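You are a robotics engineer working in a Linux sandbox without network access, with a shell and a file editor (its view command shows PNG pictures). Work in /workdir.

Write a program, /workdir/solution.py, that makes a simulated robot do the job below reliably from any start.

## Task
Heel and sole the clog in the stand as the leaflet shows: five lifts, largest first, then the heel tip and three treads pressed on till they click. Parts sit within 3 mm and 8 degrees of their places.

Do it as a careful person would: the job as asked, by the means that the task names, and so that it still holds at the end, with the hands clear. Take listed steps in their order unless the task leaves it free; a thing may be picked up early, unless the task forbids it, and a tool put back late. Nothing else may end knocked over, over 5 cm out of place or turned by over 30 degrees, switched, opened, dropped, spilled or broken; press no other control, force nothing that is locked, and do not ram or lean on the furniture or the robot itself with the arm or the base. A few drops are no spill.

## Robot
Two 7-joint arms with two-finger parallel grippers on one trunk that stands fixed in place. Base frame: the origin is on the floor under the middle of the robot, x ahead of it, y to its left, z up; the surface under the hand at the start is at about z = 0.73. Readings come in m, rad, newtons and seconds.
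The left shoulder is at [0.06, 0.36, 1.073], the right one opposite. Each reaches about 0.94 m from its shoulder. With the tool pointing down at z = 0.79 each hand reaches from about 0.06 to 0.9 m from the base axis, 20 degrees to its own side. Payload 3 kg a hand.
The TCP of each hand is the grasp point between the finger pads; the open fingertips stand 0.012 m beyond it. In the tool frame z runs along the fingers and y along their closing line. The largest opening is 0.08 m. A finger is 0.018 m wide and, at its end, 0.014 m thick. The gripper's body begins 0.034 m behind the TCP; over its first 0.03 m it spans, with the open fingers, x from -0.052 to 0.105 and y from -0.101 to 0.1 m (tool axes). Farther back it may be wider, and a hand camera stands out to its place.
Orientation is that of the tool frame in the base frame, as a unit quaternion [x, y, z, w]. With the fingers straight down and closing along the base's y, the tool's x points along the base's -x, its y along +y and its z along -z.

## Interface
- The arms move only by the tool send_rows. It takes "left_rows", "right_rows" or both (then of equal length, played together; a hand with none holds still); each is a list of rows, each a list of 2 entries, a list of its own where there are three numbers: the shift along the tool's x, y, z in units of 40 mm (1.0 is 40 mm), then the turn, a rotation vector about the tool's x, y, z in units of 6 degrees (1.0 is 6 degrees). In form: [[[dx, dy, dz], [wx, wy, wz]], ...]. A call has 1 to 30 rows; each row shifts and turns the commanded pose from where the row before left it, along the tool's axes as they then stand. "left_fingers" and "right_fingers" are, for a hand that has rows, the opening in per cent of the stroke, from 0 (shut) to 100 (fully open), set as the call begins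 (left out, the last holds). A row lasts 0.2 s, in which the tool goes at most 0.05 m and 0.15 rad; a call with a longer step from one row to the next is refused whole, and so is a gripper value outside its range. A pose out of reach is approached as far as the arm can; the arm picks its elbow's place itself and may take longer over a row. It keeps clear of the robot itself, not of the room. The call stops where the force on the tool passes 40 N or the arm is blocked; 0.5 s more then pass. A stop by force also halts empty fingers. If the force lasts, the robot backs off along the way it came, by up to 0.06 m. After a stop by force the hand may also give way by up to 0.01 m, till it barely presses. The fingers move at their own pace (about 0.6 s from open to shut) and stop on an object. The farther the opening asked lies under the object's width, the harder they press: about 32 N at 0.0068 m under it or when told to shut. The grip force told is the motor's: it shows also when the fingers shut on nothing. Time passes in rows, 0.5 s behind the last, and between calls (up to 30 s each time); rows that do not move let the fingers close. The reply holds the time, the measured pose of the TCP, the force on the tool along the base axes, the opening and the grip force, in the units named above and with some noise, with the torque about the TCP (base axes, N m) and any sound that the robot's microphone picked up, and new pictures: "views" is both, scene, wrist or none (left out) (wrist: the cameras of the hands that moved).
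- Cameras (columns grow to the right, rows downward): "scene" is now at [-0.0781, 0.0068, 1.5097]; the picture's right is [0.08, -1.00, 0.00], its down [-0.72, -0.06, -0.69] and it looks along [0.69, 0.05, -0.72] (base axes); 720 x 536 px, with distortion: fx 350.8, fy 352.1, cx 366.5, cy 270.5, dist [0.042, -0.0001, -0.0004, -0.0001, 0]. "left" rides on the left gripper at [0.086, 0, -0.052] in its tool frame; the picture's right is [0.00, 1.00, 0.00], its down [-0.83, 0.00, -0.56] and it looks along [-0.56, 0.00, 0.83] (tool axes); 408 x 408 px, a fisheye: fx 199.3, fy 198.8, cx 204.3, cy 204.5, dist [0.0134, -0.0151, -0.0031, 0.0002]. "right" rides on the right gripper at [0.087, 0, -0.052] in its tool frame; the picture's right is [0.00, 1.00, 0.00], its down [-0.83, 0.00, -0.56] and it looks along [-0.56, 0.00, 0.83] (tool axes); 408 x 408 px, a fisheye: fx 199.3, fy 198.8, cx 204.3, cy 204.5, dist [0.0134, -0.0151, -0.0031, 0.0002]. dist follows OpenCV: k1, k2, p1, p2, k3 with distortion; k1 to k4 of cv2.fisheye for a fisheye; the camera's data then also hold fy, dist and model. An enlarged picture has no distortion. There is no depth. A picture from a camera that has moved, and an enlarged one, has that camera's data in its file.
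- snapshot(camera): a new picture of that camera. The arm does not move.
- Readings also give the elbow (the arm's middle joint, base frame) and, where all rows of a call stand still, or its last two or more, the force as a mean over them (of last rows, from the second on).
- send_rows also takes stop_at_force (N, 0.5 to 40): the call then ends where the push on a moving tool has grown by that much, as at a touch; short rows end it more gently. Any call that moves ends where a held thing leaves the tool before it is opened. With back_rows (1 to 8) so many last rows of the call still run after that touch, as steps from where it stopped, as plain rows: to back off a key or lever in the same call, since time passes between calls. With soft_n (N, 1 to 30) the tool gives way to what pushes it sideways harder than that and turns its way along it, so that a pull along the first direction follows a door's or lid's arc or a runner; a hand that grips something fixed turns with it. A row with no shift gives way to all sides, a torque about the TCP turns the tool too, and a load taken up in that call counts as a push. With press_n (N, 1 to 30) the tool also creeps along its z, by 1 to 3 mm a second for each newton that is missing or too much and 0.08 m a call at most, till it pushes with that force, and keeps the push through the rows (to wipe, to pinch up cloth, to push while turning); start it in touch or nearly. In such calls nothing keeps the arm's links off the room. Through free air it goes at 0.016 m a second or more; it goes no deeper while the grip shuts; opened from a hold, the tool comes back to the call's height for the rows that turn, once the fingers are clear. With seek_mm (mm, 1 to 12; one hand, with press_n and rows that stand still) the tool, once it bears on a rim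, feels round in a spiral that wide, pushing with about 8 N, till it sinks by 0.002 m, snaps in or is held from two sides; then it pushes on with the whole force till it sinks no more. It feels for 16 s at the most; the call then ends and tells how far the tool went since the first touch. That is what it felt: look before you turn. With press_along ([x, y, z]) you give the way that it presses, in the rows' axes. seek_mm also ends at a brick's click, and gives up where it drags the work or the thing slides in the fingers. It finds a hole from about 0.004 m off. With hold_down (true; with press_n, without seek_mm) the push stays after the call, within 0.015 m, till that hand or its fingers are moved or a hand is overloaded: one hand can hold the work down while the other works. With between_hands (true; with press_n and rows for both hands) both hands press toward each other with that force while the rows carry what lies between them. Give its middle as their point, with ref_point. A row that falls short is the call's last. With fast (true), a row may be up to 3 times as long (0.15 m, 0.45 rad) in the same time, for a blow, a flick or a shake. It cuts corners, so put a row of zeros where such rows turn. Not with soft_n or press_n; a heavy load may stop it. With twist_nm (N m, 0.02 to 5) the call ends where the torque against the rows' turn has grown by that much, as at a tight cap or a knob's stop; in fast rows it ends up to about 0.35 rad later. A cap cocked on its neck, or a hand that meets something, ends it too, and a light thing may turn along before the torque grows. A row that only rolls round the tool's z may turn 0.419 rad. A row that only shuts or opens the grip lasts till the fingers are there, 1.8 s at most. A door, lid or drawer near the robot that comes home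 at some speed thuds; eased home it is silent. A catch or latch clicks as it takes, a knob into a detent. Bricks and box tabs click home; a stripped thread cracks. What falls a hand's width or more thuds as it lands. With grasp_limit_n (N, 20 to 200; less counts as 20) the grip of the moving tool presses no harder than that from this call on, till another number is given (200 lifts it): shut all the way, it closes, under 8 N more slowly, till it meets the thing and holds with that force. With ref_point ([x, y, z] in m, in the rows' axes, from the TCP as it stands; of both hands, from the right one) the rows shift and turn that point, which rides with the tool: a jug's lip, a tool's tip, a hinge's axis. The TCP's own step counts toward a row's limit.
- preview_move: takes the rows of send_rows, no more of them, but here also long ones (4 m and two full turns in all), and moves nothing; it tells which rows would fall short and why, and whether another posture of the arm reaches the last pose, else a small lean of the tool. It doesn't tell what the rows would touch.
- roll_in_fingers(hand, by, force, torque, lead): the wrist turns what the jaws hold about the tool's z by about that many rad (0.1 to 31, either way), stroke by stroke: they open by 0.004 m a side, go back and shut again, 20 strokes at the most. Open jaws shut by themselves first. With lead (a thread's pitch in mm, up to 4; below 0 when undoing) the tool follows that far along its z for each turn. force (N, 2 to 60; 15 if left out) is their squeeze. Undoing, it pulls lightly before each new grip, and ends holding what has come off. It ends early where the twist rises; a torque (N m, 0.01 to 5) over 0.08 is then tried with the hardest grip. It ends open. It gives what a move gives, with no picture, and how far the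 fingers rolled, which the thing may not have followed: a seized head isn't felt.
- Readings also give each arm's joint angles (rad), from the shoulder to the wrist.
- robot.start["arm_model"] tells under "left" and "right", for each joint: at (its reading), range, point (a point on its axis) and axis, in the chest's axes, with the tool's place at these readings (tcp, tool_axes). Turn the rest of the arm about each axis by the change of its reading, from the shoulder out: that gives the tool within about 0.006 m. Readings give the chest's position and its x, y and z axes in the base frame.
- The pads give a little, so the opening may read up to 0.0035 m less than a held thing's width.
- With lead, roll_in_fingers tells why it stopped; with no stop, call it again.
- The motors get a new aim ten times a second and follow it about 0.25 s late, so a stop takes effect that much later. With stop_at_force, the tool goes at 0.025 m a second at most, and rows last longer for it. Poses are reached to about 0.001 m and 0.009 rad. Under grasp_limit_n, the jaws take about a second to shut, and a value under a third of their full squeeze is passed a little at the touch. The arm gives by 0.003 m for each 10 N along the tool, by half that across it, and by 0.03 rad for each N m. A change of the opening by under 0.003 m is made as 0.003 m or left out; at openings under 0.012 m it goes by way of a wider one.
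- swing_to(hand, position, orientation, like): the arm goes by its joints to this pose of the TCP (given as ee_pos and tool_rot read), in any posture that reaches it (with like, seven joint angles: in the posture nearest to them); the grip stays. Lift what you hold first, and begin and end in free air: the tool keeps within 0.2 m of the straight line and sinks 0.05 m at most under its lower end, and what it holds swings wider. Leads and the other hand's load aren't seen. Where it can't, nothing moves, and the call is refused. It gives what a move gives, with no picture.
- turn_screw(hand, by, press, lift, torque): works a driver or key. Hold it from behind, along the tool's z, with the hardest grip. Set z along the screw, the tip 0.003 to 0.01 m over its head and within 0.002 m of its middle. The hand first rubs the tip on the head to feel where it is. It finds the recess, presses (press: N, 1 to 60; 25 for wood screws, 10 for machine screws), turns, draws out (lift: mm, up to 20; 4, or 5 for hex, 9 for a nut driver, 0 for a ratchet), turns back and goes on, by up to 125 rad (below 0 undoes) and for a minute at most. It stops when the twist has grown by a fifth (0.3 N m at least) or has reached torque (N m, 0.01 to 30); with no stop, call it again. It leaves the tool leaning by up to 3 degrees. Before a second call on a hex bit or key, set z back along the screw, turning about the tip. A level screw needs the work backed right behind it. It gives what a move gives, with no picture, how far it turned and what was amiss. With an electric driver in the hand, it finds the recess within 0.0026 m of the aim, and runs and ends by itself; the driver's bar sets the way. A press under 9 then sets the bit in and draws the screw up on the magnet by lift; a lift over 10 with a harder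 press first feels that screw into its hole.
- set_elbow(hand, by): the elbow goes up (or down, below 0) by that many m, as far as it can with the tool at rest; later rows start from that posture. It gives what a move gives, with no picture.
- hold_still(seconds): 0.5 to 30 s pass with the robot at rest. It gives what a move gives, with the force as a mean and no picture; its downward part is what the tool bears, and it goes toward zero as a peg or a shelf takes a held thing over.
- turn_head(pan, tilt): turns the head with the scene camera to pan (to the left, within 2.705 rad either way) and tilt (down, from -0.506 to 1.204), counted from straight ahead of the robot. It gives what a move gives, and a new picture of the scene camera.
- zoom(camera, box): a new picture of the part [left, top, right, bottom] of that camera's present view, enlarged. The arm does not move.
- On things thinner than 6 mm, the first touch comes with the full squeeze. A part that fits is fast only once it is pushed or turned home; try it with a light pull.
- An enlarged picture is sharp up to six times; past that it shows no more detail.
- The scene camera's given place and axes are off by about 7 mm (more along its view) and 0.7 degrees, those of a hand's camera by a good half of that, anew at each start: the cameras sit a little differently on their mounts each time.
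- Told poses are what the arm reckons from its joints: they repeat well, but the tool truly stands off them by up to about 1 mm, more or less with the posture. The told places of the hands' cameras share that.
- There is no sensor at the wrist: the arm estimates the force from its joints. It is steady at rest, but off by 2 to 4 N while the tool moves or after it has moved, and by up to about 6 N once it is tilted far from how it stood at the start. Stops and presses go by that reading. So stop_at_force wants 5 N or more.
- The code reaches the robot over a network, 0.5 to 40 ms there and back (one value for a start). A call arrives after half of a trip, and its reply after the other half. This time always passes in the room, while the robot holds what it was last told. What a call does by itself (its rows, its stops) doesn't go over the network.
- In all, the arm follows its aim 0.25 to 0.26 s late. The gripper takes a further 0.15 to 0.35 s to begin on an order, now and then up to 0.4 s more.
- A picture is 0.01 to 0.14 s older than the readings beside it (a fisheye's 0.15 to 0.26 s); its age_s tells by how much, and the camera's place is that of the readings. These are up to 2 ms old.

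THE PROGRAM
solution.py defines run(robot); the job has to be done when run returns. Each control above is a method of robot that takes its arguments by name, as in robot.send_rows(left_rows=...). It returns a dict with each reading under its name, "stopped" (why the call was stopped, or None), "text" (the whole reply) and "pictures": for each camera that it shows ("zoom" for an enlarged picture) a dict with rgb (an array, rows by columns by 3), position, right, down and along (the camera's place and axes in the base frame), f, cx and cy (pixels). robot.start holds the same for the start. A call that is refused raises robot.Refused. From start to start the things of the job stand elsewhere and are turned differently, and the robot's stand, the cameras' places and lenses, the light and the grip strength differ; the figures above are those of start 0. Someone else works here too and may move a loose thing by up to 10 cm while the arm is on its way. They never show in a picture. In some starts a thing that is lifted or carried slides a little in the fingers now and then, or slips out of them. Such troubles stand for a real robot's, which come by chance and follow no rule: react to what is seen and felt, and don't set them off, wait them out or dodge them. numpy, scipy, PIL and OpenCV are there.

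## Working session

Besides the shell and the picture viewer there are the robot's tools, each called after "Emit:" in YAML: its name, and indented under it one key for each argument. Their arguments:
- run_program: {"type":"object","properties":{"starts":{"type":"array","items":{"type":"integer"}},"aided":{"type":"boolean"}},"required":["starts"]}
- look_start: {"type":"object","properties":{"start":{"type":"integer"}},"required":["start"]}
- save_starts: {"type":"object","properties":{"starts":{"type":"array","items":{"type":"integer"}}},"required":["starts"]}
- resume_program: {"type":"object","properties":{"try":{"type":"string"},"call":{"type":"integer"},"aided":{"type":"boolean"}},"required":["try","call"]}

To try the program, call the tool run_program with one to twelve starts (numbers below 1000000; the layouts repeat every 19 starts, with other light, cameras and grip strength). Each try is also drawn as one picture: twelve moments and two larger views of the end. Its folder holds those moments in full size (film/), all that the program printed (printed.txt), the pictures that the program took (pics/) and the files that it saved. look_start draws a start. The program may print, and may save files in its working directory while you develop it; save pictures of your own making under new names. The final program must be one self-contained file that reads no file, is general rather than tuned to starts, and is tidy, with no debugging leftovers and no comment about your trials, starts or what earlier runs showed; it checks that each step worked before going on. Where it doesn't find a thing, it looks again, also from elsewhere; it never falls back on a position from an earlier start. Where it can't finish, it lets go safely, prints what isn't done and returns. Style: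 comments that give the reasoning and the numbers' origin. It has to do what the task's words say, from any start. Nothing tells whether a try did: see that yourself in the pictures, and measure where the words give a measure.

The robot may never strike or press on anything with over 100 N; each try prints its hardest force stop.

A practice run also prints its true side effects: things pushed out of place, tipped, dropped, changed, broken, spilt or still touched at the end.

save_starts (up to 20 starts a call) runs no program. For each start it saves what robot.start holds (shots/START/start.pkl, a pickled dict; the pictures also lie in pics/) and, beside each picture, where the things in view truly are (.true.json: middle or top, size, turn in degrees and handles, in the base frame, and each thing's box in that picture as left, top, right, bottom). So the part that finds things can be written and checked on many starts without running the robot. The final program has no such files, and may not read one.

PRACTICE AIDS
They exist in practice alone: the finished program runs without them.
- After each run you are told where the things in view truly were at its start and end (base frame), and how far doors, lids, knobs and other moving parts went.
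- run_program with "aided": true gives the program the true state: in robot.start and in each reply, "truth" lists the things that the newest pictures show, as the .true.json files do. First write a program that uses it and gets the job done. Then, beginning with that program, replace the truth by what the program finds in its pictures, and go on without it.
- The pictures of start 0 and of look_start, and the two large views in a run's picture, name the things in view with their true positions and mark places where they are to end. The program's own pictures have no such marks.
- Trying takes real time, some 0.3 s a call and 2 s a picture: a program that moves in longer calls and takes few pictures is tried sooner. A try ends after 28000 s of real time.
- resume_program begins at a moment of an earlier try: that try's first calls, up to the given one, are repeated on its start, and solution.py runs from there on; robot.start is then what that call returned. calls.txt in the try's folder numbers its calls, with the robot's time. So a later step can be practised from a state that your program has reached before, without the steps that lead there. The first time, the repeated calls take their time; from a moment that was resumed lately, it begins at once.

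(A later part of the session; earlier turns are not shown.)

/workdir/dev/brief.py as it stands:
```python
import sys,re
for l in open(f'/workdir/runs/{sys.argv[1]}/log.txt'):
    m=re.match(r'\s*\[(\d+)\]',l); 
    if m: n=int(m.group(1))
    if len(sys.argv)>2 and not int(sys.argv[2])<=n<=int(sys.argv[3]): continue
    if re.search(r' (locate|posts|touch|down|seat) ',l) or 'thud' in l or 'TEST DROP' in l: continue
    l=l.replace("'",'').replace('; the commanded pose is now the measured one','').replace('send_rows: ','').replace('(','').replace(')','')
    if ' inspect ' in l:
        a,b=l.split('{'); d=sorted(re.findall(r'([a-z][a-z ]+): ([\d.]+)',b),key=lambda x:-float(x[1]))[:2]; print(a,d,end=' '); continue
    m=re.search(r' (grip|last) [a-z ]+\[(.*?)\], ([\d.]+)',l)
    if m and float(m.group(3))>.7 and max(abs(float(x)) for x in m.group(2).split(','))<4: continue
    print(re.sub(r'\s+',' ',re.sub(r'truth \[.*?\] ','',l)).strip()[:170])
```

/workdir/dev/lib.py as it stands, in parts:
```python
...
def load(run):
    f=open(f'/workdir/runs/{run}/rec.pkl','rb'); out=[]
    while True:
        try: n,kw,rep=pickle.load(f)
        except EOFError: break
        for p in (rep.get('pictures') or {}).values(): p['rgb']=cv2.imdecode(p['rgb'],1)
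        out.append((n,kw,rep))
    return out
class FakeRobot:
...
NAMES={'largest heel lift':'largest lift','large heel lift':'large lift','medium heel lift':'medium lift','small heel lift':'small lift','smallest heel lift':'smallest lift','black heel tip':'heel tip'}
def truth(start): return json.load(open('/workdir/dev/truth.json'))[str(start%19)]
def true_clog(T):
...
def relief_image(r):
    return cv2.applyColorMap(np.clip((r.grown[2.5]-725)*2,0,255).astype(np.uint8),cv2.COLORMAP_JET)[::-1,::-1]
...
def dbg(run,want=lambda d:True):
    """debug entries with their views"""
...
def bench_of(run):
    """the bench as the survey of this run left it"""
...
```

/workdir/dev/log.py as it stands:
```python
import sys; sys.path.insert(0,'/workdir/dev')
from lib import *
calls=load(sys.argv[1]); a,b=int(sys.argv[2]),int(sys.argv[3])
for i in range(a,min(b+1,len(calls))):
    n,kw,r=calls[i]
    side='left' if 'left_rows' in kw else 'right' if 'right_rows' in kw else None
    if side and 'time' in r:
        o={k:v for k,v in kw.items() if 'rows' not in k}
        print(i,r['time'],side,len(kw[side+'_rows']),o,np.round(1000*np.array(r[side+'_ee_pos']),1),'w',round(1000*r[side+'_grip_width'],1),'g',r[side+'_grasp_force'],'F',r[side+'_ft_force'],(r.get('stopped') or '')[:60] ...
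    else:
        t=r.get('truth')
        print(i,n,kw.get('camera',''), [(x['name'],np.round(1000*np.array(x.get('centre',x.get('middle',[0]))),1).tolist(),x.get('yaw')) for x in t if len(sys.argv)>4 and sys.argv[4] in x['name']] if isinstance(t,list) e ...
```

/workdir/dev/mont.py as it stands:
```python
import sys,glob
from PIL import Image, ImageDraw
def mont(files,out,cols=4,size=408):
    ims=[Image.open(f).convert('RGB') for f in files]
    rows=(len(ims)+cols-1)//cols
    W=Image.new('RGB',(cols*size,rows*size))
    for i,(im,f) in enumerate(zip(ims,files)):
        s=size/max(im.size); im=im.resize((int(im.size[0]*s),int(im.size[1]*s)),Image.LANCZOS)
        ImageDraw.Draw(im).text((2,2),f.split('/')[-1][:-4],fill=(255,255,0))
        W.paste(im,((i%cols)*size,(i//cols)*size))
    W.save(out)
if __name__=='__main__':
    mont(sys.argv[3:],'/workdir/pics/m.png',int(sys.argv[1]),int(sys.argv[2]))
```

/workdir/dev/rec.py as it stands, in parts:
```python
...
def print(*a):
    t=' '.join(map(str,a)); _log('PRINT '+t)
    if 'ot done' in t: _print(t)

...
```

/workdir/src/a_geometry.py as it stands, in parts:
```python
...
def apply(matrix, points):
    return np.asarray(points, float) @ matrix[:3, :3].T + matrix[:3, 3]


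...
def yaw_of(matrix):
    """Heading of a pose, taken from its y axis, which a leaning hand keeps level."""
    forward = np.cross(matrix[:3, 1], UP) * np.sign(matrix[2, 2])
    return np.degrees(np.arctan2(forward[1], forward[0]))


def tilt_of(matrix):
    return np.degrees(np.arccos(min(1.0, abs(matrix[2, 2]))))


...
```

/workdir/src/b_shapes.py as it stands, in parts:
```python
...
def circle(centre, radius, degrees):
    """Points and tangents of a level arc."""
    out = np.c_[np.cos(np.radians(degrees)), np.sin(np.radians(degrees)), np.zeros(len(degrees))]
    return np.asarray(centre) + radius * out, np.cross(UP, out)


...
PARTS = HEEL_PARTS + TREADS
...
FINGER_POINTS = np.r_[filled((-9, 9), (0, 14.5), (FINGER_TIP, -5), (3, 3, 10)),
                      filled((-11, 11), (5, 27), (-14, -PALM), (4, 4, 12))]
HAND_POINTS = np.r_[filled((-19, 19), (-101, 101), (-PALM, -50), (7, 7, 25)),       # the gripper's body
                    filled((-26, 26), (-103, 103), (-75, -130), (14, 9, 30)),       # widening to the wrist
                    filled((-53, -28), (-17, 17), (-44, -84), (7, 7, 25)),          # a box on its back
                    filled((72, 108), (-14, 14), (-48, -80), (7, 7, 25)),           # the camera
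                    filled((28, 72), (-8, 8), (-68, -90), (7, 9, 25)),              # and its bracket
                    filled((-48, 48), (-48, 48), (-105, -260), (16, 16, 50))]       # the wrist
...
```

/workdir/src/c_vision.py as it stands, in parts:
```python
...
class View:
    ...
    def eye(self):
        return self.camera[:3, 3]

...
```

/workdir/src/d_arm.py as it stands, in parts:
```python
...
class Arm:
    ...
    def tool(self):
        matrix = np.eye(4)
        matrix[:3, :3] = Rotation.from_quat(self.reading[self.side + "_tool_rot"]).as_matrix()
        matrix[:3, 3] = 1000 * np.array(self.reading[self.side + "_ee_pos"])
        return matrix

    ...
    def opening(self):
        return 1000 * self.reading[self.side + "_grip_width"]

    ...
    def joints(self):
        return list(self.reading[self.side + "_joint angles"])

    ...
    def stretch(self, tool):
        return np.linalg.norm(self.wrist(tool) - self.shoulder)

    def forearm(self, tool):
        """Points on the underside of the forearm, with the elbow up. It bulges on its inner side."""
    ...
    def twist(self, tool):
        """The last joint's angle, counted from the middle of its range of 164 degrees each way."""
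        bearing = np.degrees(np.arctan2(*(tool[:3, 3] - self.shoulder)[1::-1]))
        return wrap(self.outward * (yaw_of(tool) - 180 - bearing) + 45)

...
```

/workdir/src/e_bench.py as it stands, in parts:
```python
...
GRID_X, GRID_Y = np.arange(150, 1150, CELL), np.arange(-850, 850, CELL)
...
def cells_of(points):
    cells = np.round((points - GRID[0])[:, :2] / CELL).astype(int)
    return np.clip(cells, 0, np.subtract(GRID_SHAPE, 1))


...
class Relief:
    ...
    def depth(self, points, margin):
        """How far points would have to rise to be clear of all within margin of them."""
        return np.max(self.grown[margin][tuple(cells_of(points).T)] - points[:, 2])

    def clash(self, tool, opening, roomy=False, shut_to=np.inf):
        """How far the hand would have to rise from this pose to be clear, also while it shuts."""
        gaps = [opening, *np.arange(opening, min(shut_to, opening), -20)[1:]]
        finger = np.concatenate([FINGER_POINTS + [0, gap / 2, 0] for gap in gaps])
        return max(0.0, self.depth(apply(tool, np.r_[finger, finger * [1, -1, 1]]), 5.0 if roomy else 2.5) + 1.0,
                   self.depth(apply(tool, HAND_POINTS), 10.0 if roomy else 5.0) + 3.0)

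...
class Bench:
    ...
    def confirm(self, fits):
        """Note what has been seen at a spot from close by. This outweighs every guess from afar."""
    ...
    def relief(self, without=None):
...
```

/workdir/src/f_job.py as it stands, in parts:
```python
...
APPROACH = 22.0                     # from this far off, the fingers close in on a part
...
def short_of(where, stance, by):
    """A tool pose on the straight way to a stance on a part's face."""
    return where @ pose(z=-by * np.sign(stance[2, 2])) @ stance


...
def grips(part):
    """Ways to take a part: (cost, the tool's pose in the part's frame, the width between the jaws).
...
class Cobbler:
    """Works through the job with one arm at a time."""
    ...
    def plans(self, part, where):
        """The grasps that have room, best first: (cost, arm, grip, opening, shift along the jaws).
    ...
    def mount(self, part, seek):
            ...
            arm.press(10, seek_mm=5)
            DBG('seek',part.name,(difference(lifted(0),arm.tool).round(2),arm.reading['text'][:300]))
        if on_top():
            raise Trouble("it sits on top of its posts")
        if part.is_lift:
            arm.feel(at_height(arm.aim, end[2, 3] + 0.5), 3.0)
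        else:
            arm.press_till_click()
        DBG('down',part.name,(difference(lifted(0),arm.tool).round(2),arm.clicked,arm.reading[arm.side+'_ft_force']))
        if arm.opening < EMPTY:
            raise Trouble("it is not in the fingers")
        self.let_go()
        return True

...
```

```bash
cd /workdir; python3 dev/log.py 022_start7 2>/dev/null | sed -n 200,243p | cut -c1-220; ls runs/022_start7/ | grep -E 'd(20|21|22|23|24)'; python3 dev/mont.py 3 460 runs/022_start7/d201_inspect.jpg runs/022_start7/d20[2-9]_last.jpg runs/022_start7/d243_inspect.jpg runs/022_start7/film/*0[789]*
```

```text
d201_inspect.jpg
d206_last.jpg
d243_inspect.jpg
```

View /workdir/pics/m.png

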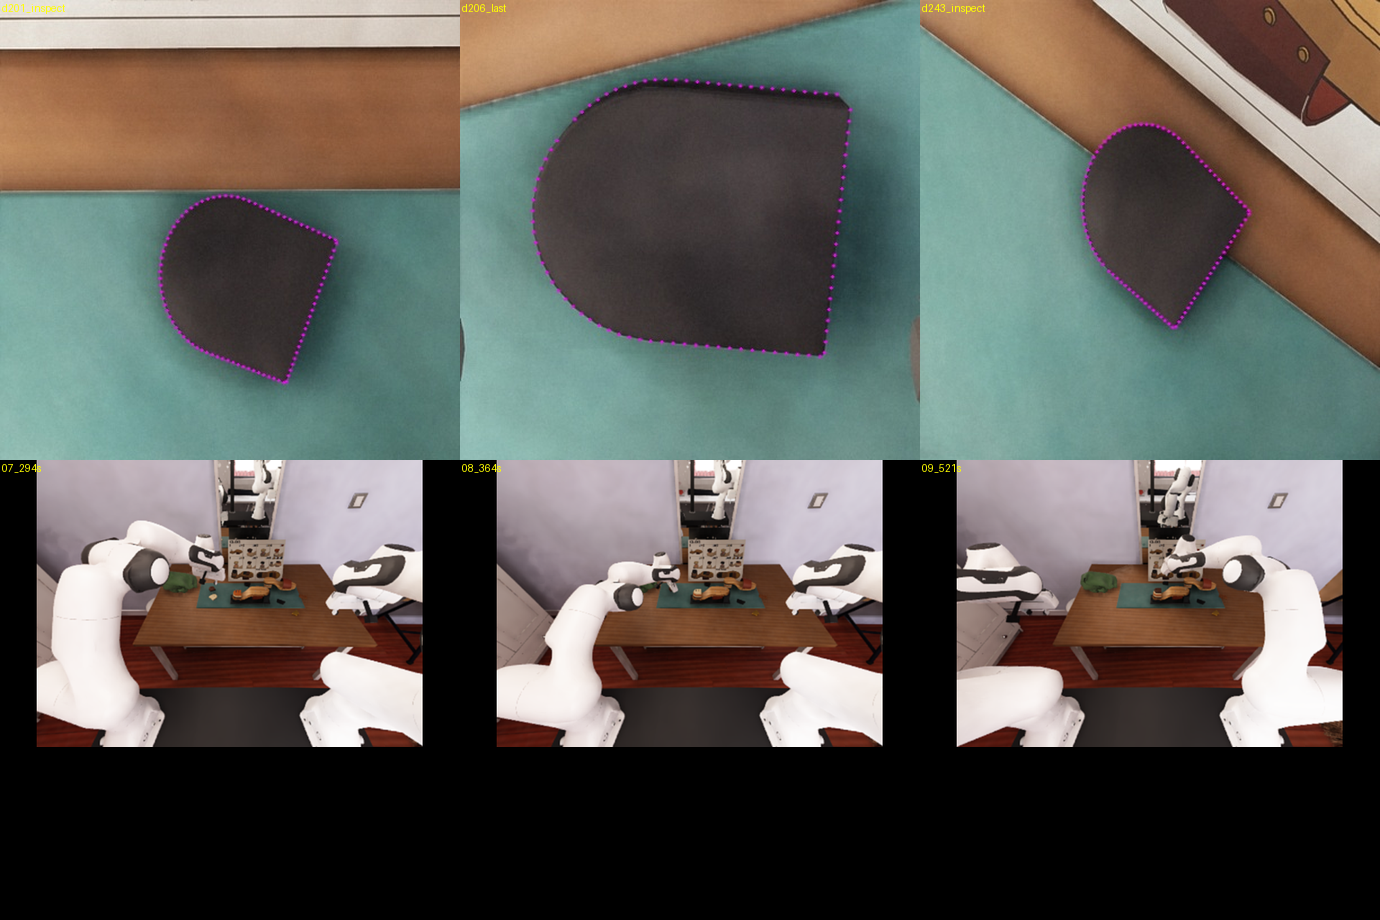

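```bash
cd /workdir; cat > dev/calls.py <<'EOF'
import sys; sys.path.insert(0,'/workdir/dev')
from lib import *
run=sys.argv[1]; a,b=int(sys.argv[2]),int(sys.argv[3]); f=open(f'/workdir/runs/{run}/rec.pkl','rb'); i=0
while i<=b:
    try: n,kw,rep=pickle.load(f)
    except EOFError: break
    if i>=a:
        side=kw.get('hand') or kw.get('camera') or ('left' if 'left_rows' in kw else 'right')
        o={k:v for k,v in kw.items() if 'rows' not in k}; rows=kw.get(side+'_rows',[])
        if side+'_ee_pos' in rep:
            R=np.eye(4); R[:3,:3]=Rotation.from_quat(rep[side+'_tool_rot']).as_matrix()
            print(i,n,side,len(rows),o if n=='send_rows' else '',(1000*np.array(rep[side+'_ee_pos'])).round(1),'yaw',round(yaw_of(R)),'tilt',round(tilt_of(R)),'w',round(1000*rep[side+'_grip_width'],1),'F',np.round(rep[side+'_ft_force']),*(['J',np.round(rep[side+'_joint angles'],2)] if len(sys.argv)>4 else []),(rep.get('stopped') or '')[:60],rep['text'].split('\n')[0][:150] if 'short' in rep['text'] else '')
        else: print(i,n,side,len(rows),rep['text'][:260].replace('\n',' '))
    i+=1
EOF
python3 dev/calls.py 022_start7 199 232 j
```

```text
199 send_rows right 30 {} [ 808.  -109.7  889.5] yaw 0 tilt 0 w 80.0 F [ 1. -0. -0.] J [ 0.1   1.08  0.45  0.91 -0.42  1.22 -2.67]  
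200 send_rows right 3 {} [ 807.9 -109.9  889.6] yaw 0 tilt 0 w 80.0 F [ 1. -0. -0.] J [ 0.1   1.08  0.45  0.91 -0.42  1.22 -2.67]  
201 zoom right 0 2.44 times; it has an f, cx and cy of its own
202 preview_move right 2 every row is in reach
203 send_rows right 6 {'right_fingers': 69.85200493225396} [ 807.9 -109.9  889.5] yaw 0 tilt 0 w 56.0 F [ 0. -0. -0.] J [ 0.1   1.08  0.45  0.91 -0.42  1.22 -2.67]  
204 send_rows right 11 {} [ 877.4 -110.5  890. ] yaw -14 tilt 30 w 56.0 F [-0.  2. -1.] J [ 0.22  1.06  0.19  1.02 -0.68  0.71 -2.18]  
205 send_rows right 27 {'stop_at_force': 8.0} [ 877.3 -110.6  775.7] yaw -14 tilt 30 w 56.0 F [1. 1. 0.] J [ 0.25  1.32  0.15  0.84 -0.7   0.63 -2.14]  
206 zoom right 0 3.41 times; it has an f, cx and cy of its own
207 send_rows right 7 {'stop_at_force': 8.0} [ 877.2 -110.8  767.2] yaw -14 tilt 30 w 56.0 F [3. 1. 2.] J [ 0.25  1.35  0.15  0.81 -0.69  0.63 -2.14]  
208 send_rows right 11 {'stop_at_force': 8.0} [ 877.2 -110.6  754. ] yaw -14 tilt 30 w 56.0 F [1. 0. 1.] J [ 0.26  1.39  0.14  0.77 -0.69  0.62 -2.15]  
209 send_rows right 6 {'right_fingers': 0.0} [ 877.3 -108.   756.8] yaw -14 tilt 30 w 0.0 F [-0.  4.  7.] J [ 0.26  1.38  0.14  0.77 -0.69  0.62 -2.14]  
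210 send_rows right 6 {'right_fingers': 50.0} [ 877.1 -108.   757. ] yaw -15 tilt 30 w 40.0 F [0. 0. 1.] J [ 0.26  1.38  0.14  0.77 -0.69  0.62 -2.13]  
211 send_rows right 8 {} [ 876.7 -110.7  889.5] yaw -14 tilt 30 w 40.0 F [1. 1. 1.] J [ 0.22  1.06  0.18  1.03 -0.67  0.7  -2.17]  
212 send_rows right 30 {} [ 856.8 -110.9  902.2] yaw -50 tilt 23 w 40.0 F [ 2.  0. -0.] J [ 0.37  1.3   0.05  0.48 -0.46  1.26 -1.76]  time: 423.0
213 send_rows right 3 {} [ 856.9 -110.9  902.2] yaw -50 tilt 24 w 40.0 F [ 2.  0. -0.] J [ 0.37  1.29  0.05  0.48 -0.46  1.26 -1.76]  
214 send_rows right 22 {} [ 850.8 -111.3  904.8] yaw -57 tilt 23 w 40.0 F [2. 1. 1.] J [ 0.39  1.28  0.01  0.48 -0.41  1.3  -1.65]  time: 425.1
215 send_rows right 21 {} [ 844.8 -112.   907.1] yaw -65 tilt 22 w 40.0 F [2. 2. 1.] J [ 0.39  1.28 -0.    0.47 -0.38  1.34 -1.53]  time: 426.0
216 send_rows right 6 {'right_fingers': 60.0} [ 844.9 -112.   907.1] yaw -65 tilt 22 w 48.0 F [2. 2. 1.] J [ 0.39  1.28 -0.    0.47 -0.38  1.34 -1.53]  
217 send_rows right 24 {} [ 843.8 -112.5  907.1] yaw -66 tilt 21 w 48.0 F [ 2. -0.  1.] J [ 0.4   1.26 -0.04  0.5  -0.34  1.33 -1.52]  time: 429.1
218 send_rows right 20 {} [ 839.8 -113.1  910.3] yaw -73 tilt 21 w 48.0 F [1. 1. 1.] J [ 0.4   1.28 -0.06  0.45 -0.31  1.37 -1.41]  time: 430.1
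219 send_rows right 19 {} [ 836.6 -113.4  911.2] yaw -77 tilt 20 w 48.0 F [ 1. -0.  0.] J [ 0.4   1.27 -0.07  0.46 -0.28  1.38 -1.35]  time: 430.8
220 send_rows right 6 {'right_fingers': 70.0} [ 836.6 -113.5  911. ] yaw -77 tilt 20 w 56.0 F [ 1. -0.  0.] J [ 0.4   1.27 -0.07  0.46 -0.28  1.38 -1.35]  
221 send_rows right 27 {} [ 835.9 -113.6  911.6] yaw -78 tilt 20 w 56.0 F [-1. -1. -0.] J [ 0.4   1.29 -0.07  0.44 -0.28  1.4  -1.34]  time: 433.9
222 send_rows right 22 {} [ 833.4 -116.9  914. ] yaw -85 tilt 19 w 56.0 F [ 1.  1. -1.] J [ 0.41  1.27 -0.1   0.46 -0.24  1.41 -1.22]  time: 434.8
223 send_rows right 21 {} [ 831.6 -119.1  914.8] yaw -89 tilt 19 w 56.0 F [ 1. -0.  0.] J [ 0.41  1.3  -0.11  0.4  -0.23  1.44 -1.17]  time: 435.5
224 send_rows right 6 {'right_fingers': 80.0} [ 831.3 -118.6  914.4] yaw -89 tilt 19 w 64.0 F [0. 1. 0.] J [ 0.41  1.3  -0.11  0.4  -0.23  1.44 -1.17]  
225 send_rows right 27 {} [ 829.3 -120.3  915.5] yaw -91 tilt 18 w 64.0 F [ 1. -1.  0.] J [ 0.41  1.27 -0.11  0.46 -0.22  1.44 -1.13]  time: 438.5
226 send_rows right 20 {} [ 827.1 -121.7  915.7] yaw -95 tilt 18 w 64.0 F [1. 0. 1.] J [ 0.41  1.28 -0.12  0.43 -0.2   1.46 -1.07]  time: 439.5
227 send_rows right 20 {} [ 824.3 -124.5  917.6] yaw -102 tilt 17 w 64.0 F [ 0.  2. -0.] J [ 0.41  1.26 -0.16  0.46 -0.15  1.47 -0.96]  time: 440.4
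228 send_rows right 6 {'right_fingers': 90.0} [ 824.4 -124.3  918. ] yaw -102 tilt 17 w 72.0 F [ 0.  2. -0.] J [ 0.41  1.26 -0.16  0.46 -0.15  1.47 -0.96]  
229 send_rows right 24 {} [ 821.9 -126.9  917.6] yaw -106 tilt 17 w 72.0 F [ 2. -2.  0.] J [ 0.42  1.24 -0.18  0.5  -0.12  1.46 -0.91]  time: 443.5
230 send_rows right 18 {} [ 819.9 -128.9  920.2] yaw -113 tilt 15 w 72.0 F [ 1. -2. -0.] J [ 0.41  1.25 -0.2   0.46 -0.08  1.49 -0.8 ]  time: 444.4
231 send_rows right 17 {} [ 816.4 -135.6  924.7] yaw -128 tilt 14 w 72.0 F [ 0. -1.  0.] J [ 0.39  1.29 -0.22  0.37 -0.02  1.56 -0.57]  time: 445.5
232 send_rows right 6 {'right_fingers': 100.0} [ 816.4 -135.6  924.9] yaw -128 tilt 14 w 80.0 F [-0. -1.  0.] J [ 0.39  1.29 -0.22  0.37 -0.02  1.56 -0.57]  
```

```bash
cd /workdir; cat > dev/why.py <<'EOF'
import sys; sys.path.insert(0,'/workdir/dev')
from lib import *
run=sys.argv[1]; b,arms,wide,start=bench_of(run)
for n in map(int,sys.argv[2:]):
    d=dbg(run,lambda d:d['n']==n)[0]; part=d['part']; b.mounted=PARTS[:PARTS.index(part)]; where=d['where']
    b.spots=[s for s in b.spots if max(s,key=lambda p:s[p][1]) not in b.mounted+[part]]; b.confirm({part:(where,1.)})
    k=Cobbler(FakeRobot(start)); k.bench=b; relief=b.relief(without=part)
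    print(n,where[:3,3].round(),round(yaw_of(where)))
    for c,arm,g,o,a in itertools.islice(k.plans(part,where),5): print('  plan',round(c),arm.side,'yaw',round(yaw_of(g)),'tilt',round(tilt_of(g)),g[:3,3].round(1),round(o),a,'stretch',round(arm.stretch(where@g)))
    for cost,square,grip,width in grips(part):
        if not square: continue
        tool=where@grip; o=width+7
        fg=np.concatenate([FINGER_POINTS+[0,o/2,0]]); 
        print('   yaw',round(yaw_of(tool)),'lean',round(np.degrees(np.arcsin(tool[2,0]))),[(round(a.stretch(tool)),round(a.twist(tool)),round(relief.depth(a.forearm(tool),10.))) for a in k.arms],'clash',round(relief.clash(tool,o,False,width),1),round(relief.clash(short_of(where,grip,APPROACH),o),1),
           'worst',(lambda P,h:HAND_POINTS[h.argmax()].round())(None,relief.grown[5.0][tuple(cells_of(apply(tool,HAND_POINTS)).T)]-apply(tool,HAND_POINTS)[:,2])) if min(a.stretch(tool) for a in k.arms)<730 else None
    im=relief_image(relief); c=cells_of(where[None,:3,3])[0]; r,cc=len(GRID_X)-1-c[0],len(GRID_Y)-1-c[1]
    im=np.ascontiguousarray(im); cv2.circle(im,(int(cc),int(r)),8,(255,255,255),1); cv2.imwrite('/workdir/pics/m.png',cv2.resize(im[max(0,r-90):r+110,max(0,cc-130):cc+130],None,fx=3,fy=3,interpolation=cv2.INTER_NEAREST))
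EOF
OMP_NUM_THREADS=1 python3 dev/why.py 022_start7 243 201
```

```text
243 [905. -98. 736.] -97
   yaw -7 lean 37 [(800, -113, 25), (726, -111, 25)] clash 0.0 0.0 worst [-53. -17. -44.]
   yaw -7 lean 47 [(792, -113, 73), (718, -111, 71)] clash 12.5 0.0 worst [ -48.   48. -144.]
201 [ 889. -110.  736.] -109
  plan 90 right yaw 95 tilt 30 [  4.4 -10.1  17.4] 56 0 stretch 710
  plan 96 right yaw 85 tilt 30 [ 3.4 -9.9 17.4] 73 8 stretch 718
  plan 102 right yaw 95 tilt 30 [  4.4 -10.1  17.4] 52 0 stretch 710
  plan 108 right yaw 85 tilt 30 [ 3.4 -9.9 17.4] 69 8 stretch 718
  plan 110 right yaw 90 tilt 30 [  3.6 -10.   17.4] 68 8 stretch 714
   yaw 71 lean 40 [(912, -34, -10), (729, 171, -16)] clash 55.7 33.7 worst [-19.  73. -34.]
   yaw 71 lean 50 [(925, -34, 17), (725, 171, 8)] clash 62.6 40.6 worst [-19.  73. -34.]
   yaw -19 lean 30 [(796, -125, -4), (721, -99, -3)] clash 0.0 0.0 worst [102.   8. -48.]
   yaw -19 lean 40 [(784, -125, 31), (710, -99, 24)] clash 0.0 0.0 worst [ -48.   48. -144.]
   yaw -19 lean 50 [(780, -125, 78), (704, -99, 56)] clash 30.0 8.0 worst [ -26.   94. -102.]
```

View /workdir/pics/m.png

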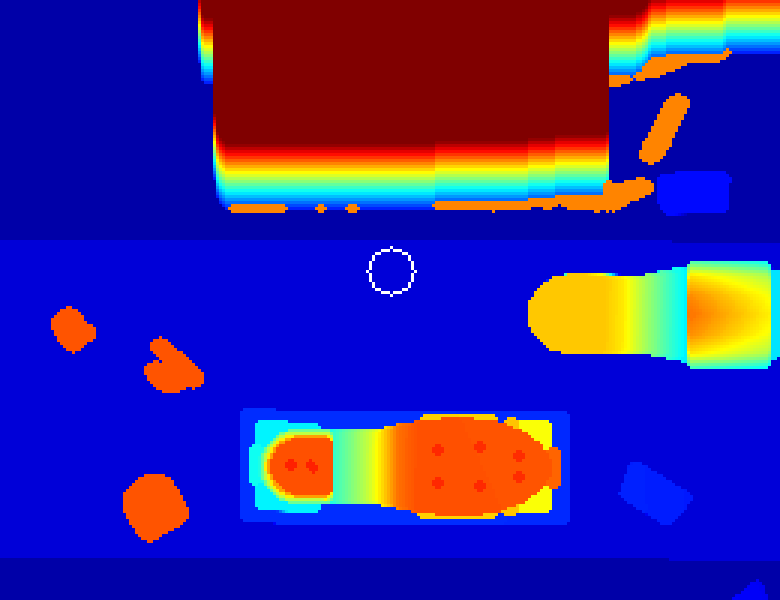

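```bash
cd /workdir; python3 dev/brief.py 022_start13 190 250 | cut -c1-200; echo; python3 dev/brief.py 022_start14 275 345 | cut -c1-200; python3 dev/calls.py 022_start14 326 331;  echo; python3 dev/brief.py 022_start18 180 220 | cut -c1-200; cat dev/t6.py
```

```text
PRINT heel tip: stopped in row 5 left hand: the held thing left the tool; trying again
[196] LOST [ 691. -134. 891.]
[210] inspect heel tip  [('heel tip', '0.99'), ('ball tread', '0.36')] rel [ 55. 102. 5.] tilt 0
[211] plan heel tip right, cost, 20, yaw, 0, tilt, 0, 77, -16, [ 8. , -0. , 14.5]
[232] stopped=stopped in row 7 right hand: the force on the tool changed by as much as was asked; the commanded pose now l heard=None
PRINT heel tip: it sits on top of its posts; trying again
[245] stopped= heard=snap

[277] inspect front tread  [('front tread', '0.95')] rel [276. -7. 5.] tilt 0
[278] plan front tread right, cost, 47, yaw, -35, tilt, 0, 71, 0, [-0.8, -0.7, 14.5]
[288] setdown front tread [ 430. , -210. , 730.5], 0, 0.0
PRINT front tread: stopped in row 7 right hand: the held thing left the tool; trying again
[290] LOST [ 432. -213. 890.]
[302] inspect front tread  [('front tread', '0.94')] rel [247. -96. 3.] tilt 173
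[303] plan front tread right, cost, 2, yaw, 0, tilt, 0, 68, 0, [-0.1, 0.1, -5.2]
[329] setdown front tread [430. , 170. , 730.5], 45, 0.0
PRINT front tread: stopped in row 4 left hand: the held thing left the tool; trying again
[331] LOST [394. 392. 970.]
[343] inspect front tread  [('front tread', '0.91')] rel [-446. -194. -1.] tilt 0
[344] plan front tread left, cost, 2, yaw, 180, tilt, 0, 68, 0, [ 0. , -0. , 14.5]
326 swing_to right 0  [ 379.1 -480.6 1000.4] yaw 180 tilt 0 w 63.4 F [-1. -2. -0.]  
327 send_rows left 6 {} [ 400.5   64.1 1026.9] yaw -89 tilt 89 w 28.4 F [-0.  1. -2.]  
328 swing_to left 0  [ 380.2  480.2 1000. ] yaw -180 tilt 0 w 28.4 F [ 0.  0. -3.]  
329 zoom left 0 3.03 times; it has an f, cx and cy of its own
330 send_rows left 16 {} [393.8 392.4 969.6] yaw -167 tilt 0 w 0.0 F [-1.  0. -1.] stopped in row 4 (left hand): the held thing left the tool;  
331 send_rows left 6 {'left_fingers': 0.0} [393.9 392.2 969.6] yaw -167 tilt 0 w 0.0 F [-1. -0. -1.]  

[204] inspect heel tip  [('heel tip', '0.97')] rel [ 11. 167. 4.] tilt 0
[205] plan heel tip right, cost, 45, yaw, 125, tilt, 0, 62, 0, [ 7. , 1.2, 14.5]
[215] setdown heel tip [410. , -70. , 730.62], 0, 0.0
import sys; sys.path.insert(0,'/workdir/dev')
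from lib import *
def synthetic(s):
    st=pickle.load(open(f'/workdir/shots/{s}/start.pkl','rb')); T=truth(s); c=true_clog(T)
    k=Cobbler(FakeRobot(st)); b=k.bench; b.clog=c; b.mat=pose(*c[:3,3])@pose(55); b.sample=pose(127,-225)@c
    loc=(GRID-c[:3,3]).reshape(*GRID_SHAPE,3)
    b.bare=~((loc[...,1]>385)&(loc[...,0]>70)&(loc[...,0]<290))&(loc[...,0]>-350)
    l=T.get('clog leaflet'); lp=pose(*1000*np.array(l['centre']),yaw=l['yaw']) if l else pose(300,0)@c
    q=apply(inverse(lp),GRID).reshape(*GRID_SHAPE,3); b.pale=((abs(q[...,0])<215)&(q[...,1]>-96)).astype(int)
    b.spots=[{p:(b.rest(p,true_part(T,p)),.8)} for p in PARTS]
    return k,T
if __name__=='__main__':
  for s in range(19):
    k,T=synthetic(s); b=k.bench; out=[]; t=time.time()
    for p in PARTS:
        w=b.loose[p]; pl=next(k.plans(p,w),None)
        if not pl: out.append('NONE(%s %s)'%(p.name,np.round(w[:2,3]-b.clog[:2,3])))
        else:
            c,a,g,o,dy=pl; k.arm=a
            out.append('%s%d/%d%s(%d)'%(a.side[0],(yaw_of(g)+.5)%360,tilt_of(g)+.5,'%+d'%dy if dy else '',c))
        b.bare|=cv2.dilate(heights_of([(p.solid,w)]),disc(8))>0; b.forget(w); b.mounted.append(p)
    print(s,' '.join(out),'%.1fs'%(time.time()-t))
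```

```bash
cd /workdir; sed -n '/\[211\]/,/\[250\]/p' runs/022_start13/log.txt | cut -c1-200; python3 dev/calls.py 022_start13 226 246; sed -n '/\[278\]/,/\[331\]/p' runs/022_start14/log.txt | cut -c1-200 | grep -v truth;  python3 dev/mont.py 4 350 runs/022_start13/d2[23]*_{grip,posts}.jpg
```

```text
[211] plan heel tip ('right', 'cost', 20, 'yaw', 0, 'tilt', 0, 77, -16, ([ 8. , -0. , 14.5]))
[216] last heel tip (([-0.2 , -0.21,  0.38,  0.26,  0.77,  0.05]), 0.93)
[222] grip heel tip (([ 0.1 , -0.06, -0.13, -0.28, -0.75, -0.1 ]), (0.92), 35.4)
[224] grip heel tip (([-0.01,  0.  ,  0.03, -0.05, -0.01,  0.14]), (0.95), 35.4)
[225] posts heel tip (([ 0.64, -1.78,  0.05, -0.04,  0.01, -0.47]), 0.8)
[227] grip heel tip (([ 0.09, -0.04,  0.04, -0.04, -0.08, -0.02]), (0.94), 36.8)
   [232] send_rows: stopped=stopped in row 7 (right hand): the force on the tool changed by as much as was asked; the commanded pose now l heard=None
[232] touch heel tip (([-0.03, -0.92, -4.33, -0.11,  0.26, -0.  ]), (6.0), False)
PRINT heel tip: it sits on top of its posts; trying again
[236] grip heel tip (([-0.04,  0.04, -0.01,  0.05,  0.04, -0.  ]), (0.95), 36.8)
[237] posts heel tip (([0.43, 1.29, 0.11, 0.02, 0.01, 0.28]), 0.68)
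[239] grip heel tip (([ 0.04, -0.01, -0.  , -0.01, -0.02, -0.01]), (0.92), 36.8)
[244] touch heel tip (([-0.56, -0.28, -2.39,  0.07, -0.23,  0.14]), (6.0), False)
   [245] send_rows: stopped= heard=snap
[245] down heel tip (([-0.76, -0.57, -1.39, -0.01, -0.15, -0.03]), True, [-2.8, -3.4, 18.4])
[249] seat heel tip (([-0.05, -0.42,  2.12,  1.13, -0.53,  0.06]), 0.91)
[249] locate toe plate 
[251] inspect toe plate {'toe plate': (0.85), 'ball tread': (0.38), 'front tread': (0.34)}
      truth [ 544. -430.  741.] rel [359. -30.   5.] tilt 0
[252] plan toe plate ('right', 'cost', 0, 'yaw', 90, 'tilt', 0, 41, 0, ([ 0. ,  0. , 14.5]))
[256] last toe plate (([ 0.15,  1.18, -0.15,  9.12, -7.56,  0.47]), 0.89)
[262] grip toe plate (([ 2.16,  0.94,  0.49,  0.05,  0.78, -0.49]), (0.84), 29.6)
[262] setdown toe plate (([ 410.  , -190.  ,  729.57]), 0, (3.214189533382978))
[268] locate toe plate 
[270] inspect toe plate {'toe plate': (0.98), 'ball tread': (0.38), 'front tread': (0.35)}
      truth [ 410. -188.  735.] rel [ 117. -165.   -1.] tilt 0
[271] plan toe plate ('right', 'cost', 0, 'yaw', 90, 'tilt', 0, 41, 0, ([-0. ,  0. , 14.5]))
[275] last toe plate (([ 0.09, -0.2 , -0.48, -0.14, -0.25,  0.26]), 0.93)
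[281] grip toe plate (([ 0.62, -0.17, -0.22, -0.47, -0.21,  0.38]), (0.94), 29.6)
[283] grip toe plate (([-0.09,  0.  , -0.06,  0.17,  0.17, -0.24]), (0.93), 29.6)
[284] posts toe plate (([-0.68,  0.22, -0.09, -0.01, -0.01, -0.03]), 0.83)
[286] grip toe plate (([ 0.05,  0.1 , -2.78,  0.04, -0.43,  0.05]), (0.94), 29.3)
[289] touch toe plate (([-0.01, -0.32, -0.67, -0.07,  0.01,  0.29]), (5.0), False)
   [290] send_rows: stopped= heard=snap
[290] down toe plate (([ 0.39, -0.11,  0.73, -0.07,  0.12,  0.06]), True, [-3.4, 0.2, 19.1])
[294] seat toe plate (([ 0.02, -0.34, -0.9 , -0.44, -0.35, -0.08]), 0.95)
[294] locate ball tread 
[296] inspect ball tread {'ball tread': (0.99), 'front tread': (0.47)}
      truth [ 478. -265.  738.] rel [194. -97.   2.] tilt 7
[297] plan ball tread ('right', 'cost', 1, 'yaw', 90, 'tilt', 0, 41, 0, ([ 0. , -0. , 14.8]))
[302] last ball tread (([ 1.11, -0.67,  0.61,  0.26, -0.3 , -0.07]), 0.81)
[308] grip ball tread (([-0.39, -0.29,  0.  , -0.24,  0.14,  0.18]), (0.79), 28.1)
[311] grip ball tread (([ 0.11,  0.82, -2.13, -0.34, -0.23,  0.08]), (0.8), 27.8)
[312] posts ball tread (([ 0.15, -0.08, -0.42, -0.01,  0.02,  0.14]), 0.91)
[314] grip ball tread (([-0.11,  0.13, -0.79,  1.99,  0.35, -0.22]), (0.94), 29.0)
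[319] touch ball tread (([ 0.44, -0.42, -1.39,  0.15,  0.06,  0.13]), (5.0), False)
   [320] send_rows: stopped= heard=snap
[320] down ball tread (([ 0.67, -0.41, -0.19,  0.15,  0.06,  0.13]), True, [-4.7, -1.3, 20.1])
[324] seat ball tread (([-0.06,  0.23,  0.08,  0.33, -0.14, -0.17]), 0.97)
[324] locate front tread 
[326] inspect front tread {'front tread': (0.99)}
      truth [ 506. -334.  741.] rel [263. -69.   6.] tilt 0
[327] plan front tread ('right', 'cost', 0, 'yaw', 0, 'tilt', 0, 68, 0, ([ 0. ,  0. , 14.5]))
[332] last front tread (([ 0.07, -1.03, -0.  ,  0.17, -0.16,  0.  ]), 0.88)
[338] grip front tread (([ 0.81, -1.06,  0.89, -2.07,  0.33,  0.96]), (0.78), 53.9)
[340] grip front tread (([-0.27, -0.05, -0.17, -0.08,  1.21,  0.11]), (0.91), 53.9)
[341] posts front tread (([-0.62, -0.03, -0.03, -0.02,  0.  ,  0.01]), 0.89)
[343] grip front tread (([-0.25,  0.1 , -0.03,  0.57,  0.13, -0.8 ]), (0.82), 56.0)
[348] touch front tread (([ 0.33, -0.23, -1.17,  0.25, -0.07, -0.08]), (5.0), False)
   [349] send_rows: stopped= heard=snap
[349] down front tread (([-0.11, -0.19,  0.52,  0.09, -0.55, -0.08]), True, [-1.4, -3.2, 18.5])
[353] seat front tread (([-0.78,  0.06,  0.  , -0.15, -1.06,  0.32]), 0.75)
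PRINT Done: all nine parts are on the clog.
226 send_rows right 7 {} [574.4  10.1 855.3] yaw -90 tilt 0 w 36.8 F [0. 0. 1.]  
227 zoom right 0 3.02 times; it has an f, cx and cy of its own
228 send_rows right 5 {} [574.1  10.3 850.2] yaw -90 tilt 0 w 36.8 F [ 1.  1. -0.]  
229 send_rows right 5 {} [575.4  10.  850. ] yaw -90 tilt 0 w 36.8 F [1. 1. 0.]  
230 send_rows right 5 {} [573.9  10.2 850.1] yaw -90 tilt 1 w 36.8 F [2. 0. 1.]  
231 send_rows right 5 {} [575.2  10.3 850. ] yaw -90 tilt 1 w 36.8 F [1. 1. 1.]  
232 send_rows right 11 {'stop_at_force': 8.0} [575.5  10.3 845.8] yaw -90 tilt 0 w 36.8 F [ 1.  0. -1.] stopped in row 7 (right hand): the force on the tool changed 
233 send_rows right 6 {'right_fingers': 0.0} [575.7  10.3 846. ] yaw -90 tilt 0 w 36.8 F [ 1.  0. -1.]  
234 send_rows right 6 {} [574.5  10.6 890.1] yaw -90 tilt 0 w 36.8 F [ 2.  0. -1.]  
235 send_rows right 8 {} [574.4  55.7 890.7] yaw -90 tilt 0 w 36.8 F [1. 1. 0.]  
236 zoom right 0 3.02 times; it has an f, cx and cy of its own
237 zoom right 0 2.78 times; it has an f, cx and cy of its own
238 send_rows right 7 {} [575.    9.9 856.1] yaw -90 tilt 1 w 36.8 F [ 2.  0. -0.]  
239 zoom right 0 3.02 times; it has an f, cx and cy of its own
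240 send_rows right 5 {} [575.1  10.3 851.2] yaw -90 tilt 1 w 36.8 F [2. 1. 0.]  
241 send_rows right 5 {} [575.9   9.4 849.8] yaw -90 tilt 0 w 36.8 F [ 1.  0. -0.]  
242 send_rows right 5 {} [575.3   9.4 849.7] yaw -90 tilt 0 w 36.8 F [ 2.  1. -0.]  
243 send_rows right 5 {} [575.2  10.3 849.9] yaw -90 tilt 1 w 36.8 F [1. 0. 0.]  
244 send_rows right 12 {'stop_at_force': 8.0} [575.7  10.4 844. ] yaw -90 tilt 0 w 36.8 F [ 0. -0.  6.]  
245 send_rows right 10 {'press_n': 20, 'press_along': [0.00708396225754534, 0.004223169818039598, 0.9999659905793905]} [576.   10.6 843. ] yaw -90 tilt 0 w 36.8 F [-3. -3. 18.]  
246 send_rows right 6 {'right_fingers': 58.5} [575.9  10.5 843.1] yaw -90 tilt 0 w 47.0 F [ 0. -0.  1.]  
[278] plan front tread ('right', 'cost', 47, 'yaw', -35, 'tilt', 0, 71, 0, ([-0.8, -0.7, 14.5]))
[282] last front tread (([-0.89, -0.4 ,  0.26, -0.37,  0.38,  0.21]), 0.94)
[288] grip front tread (([-0.24,  0.89, -0.5 , -0.03, -0.16,  1.06]), (0.89), 59.2)
[288] setdown front tread (([ 430. , -210. ,  730.5]), 0, 0.0)
   [289] send_rows: stopped=stopped in row 7 (right hand): the held thing left the tool; the commanded pose is now the measured one heard=thud
PRINT front tread: stopped in row 7 (right hand): the held thing left the tool; the commanded pose is now the measured one; trying again
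[290] LOST  [ 432. -213.  890.]
[291] locate front tread 
[302] inspect front tread {'front tread': (0.94)}
[303] plan front tread ('right', 'cost', 2, 'yaw', 0, 'tilt', 0, 68, 0, ([-0.1,  0.1, -5.2]))
[307] last front tread (([ 0.32,  0.19, -0.19, -0.12,  0.34, -0.12]), 0.94)
[313] grip front tread (([ 0.57, -1.19, -0.13, -0.05,  0.07,  0.27]), (0.94), 54.0)
[318] grip front tread (([-3.02, -0.1 ,  0.06, -0.17,  0.68, -0.83]), (0.97), 53.5)
[320] last front tread (([ 0.58, -1.03, -0.09,  1.51, -0.17,  0.64]), 0.84)
[329] grip front tread (([-0.15,  0.15, -0.25, -1.49, -0.17, -0.18]), (0.86), 28.4)
[329] setdown front tread (([430. , 170. , 730.5]), 45, 0.0)
   [330] send_rows: stopped=stopped in row 4 (left hand): the held thing left the tool; the commanded pose is now the measured one heard=thud, thud
PRINT front tread: stopped in row 4 (left hand): the held thing left the tool; the commanded pose is now the measured one; trying again
[331] LOST  [394. 392. 970.]
```

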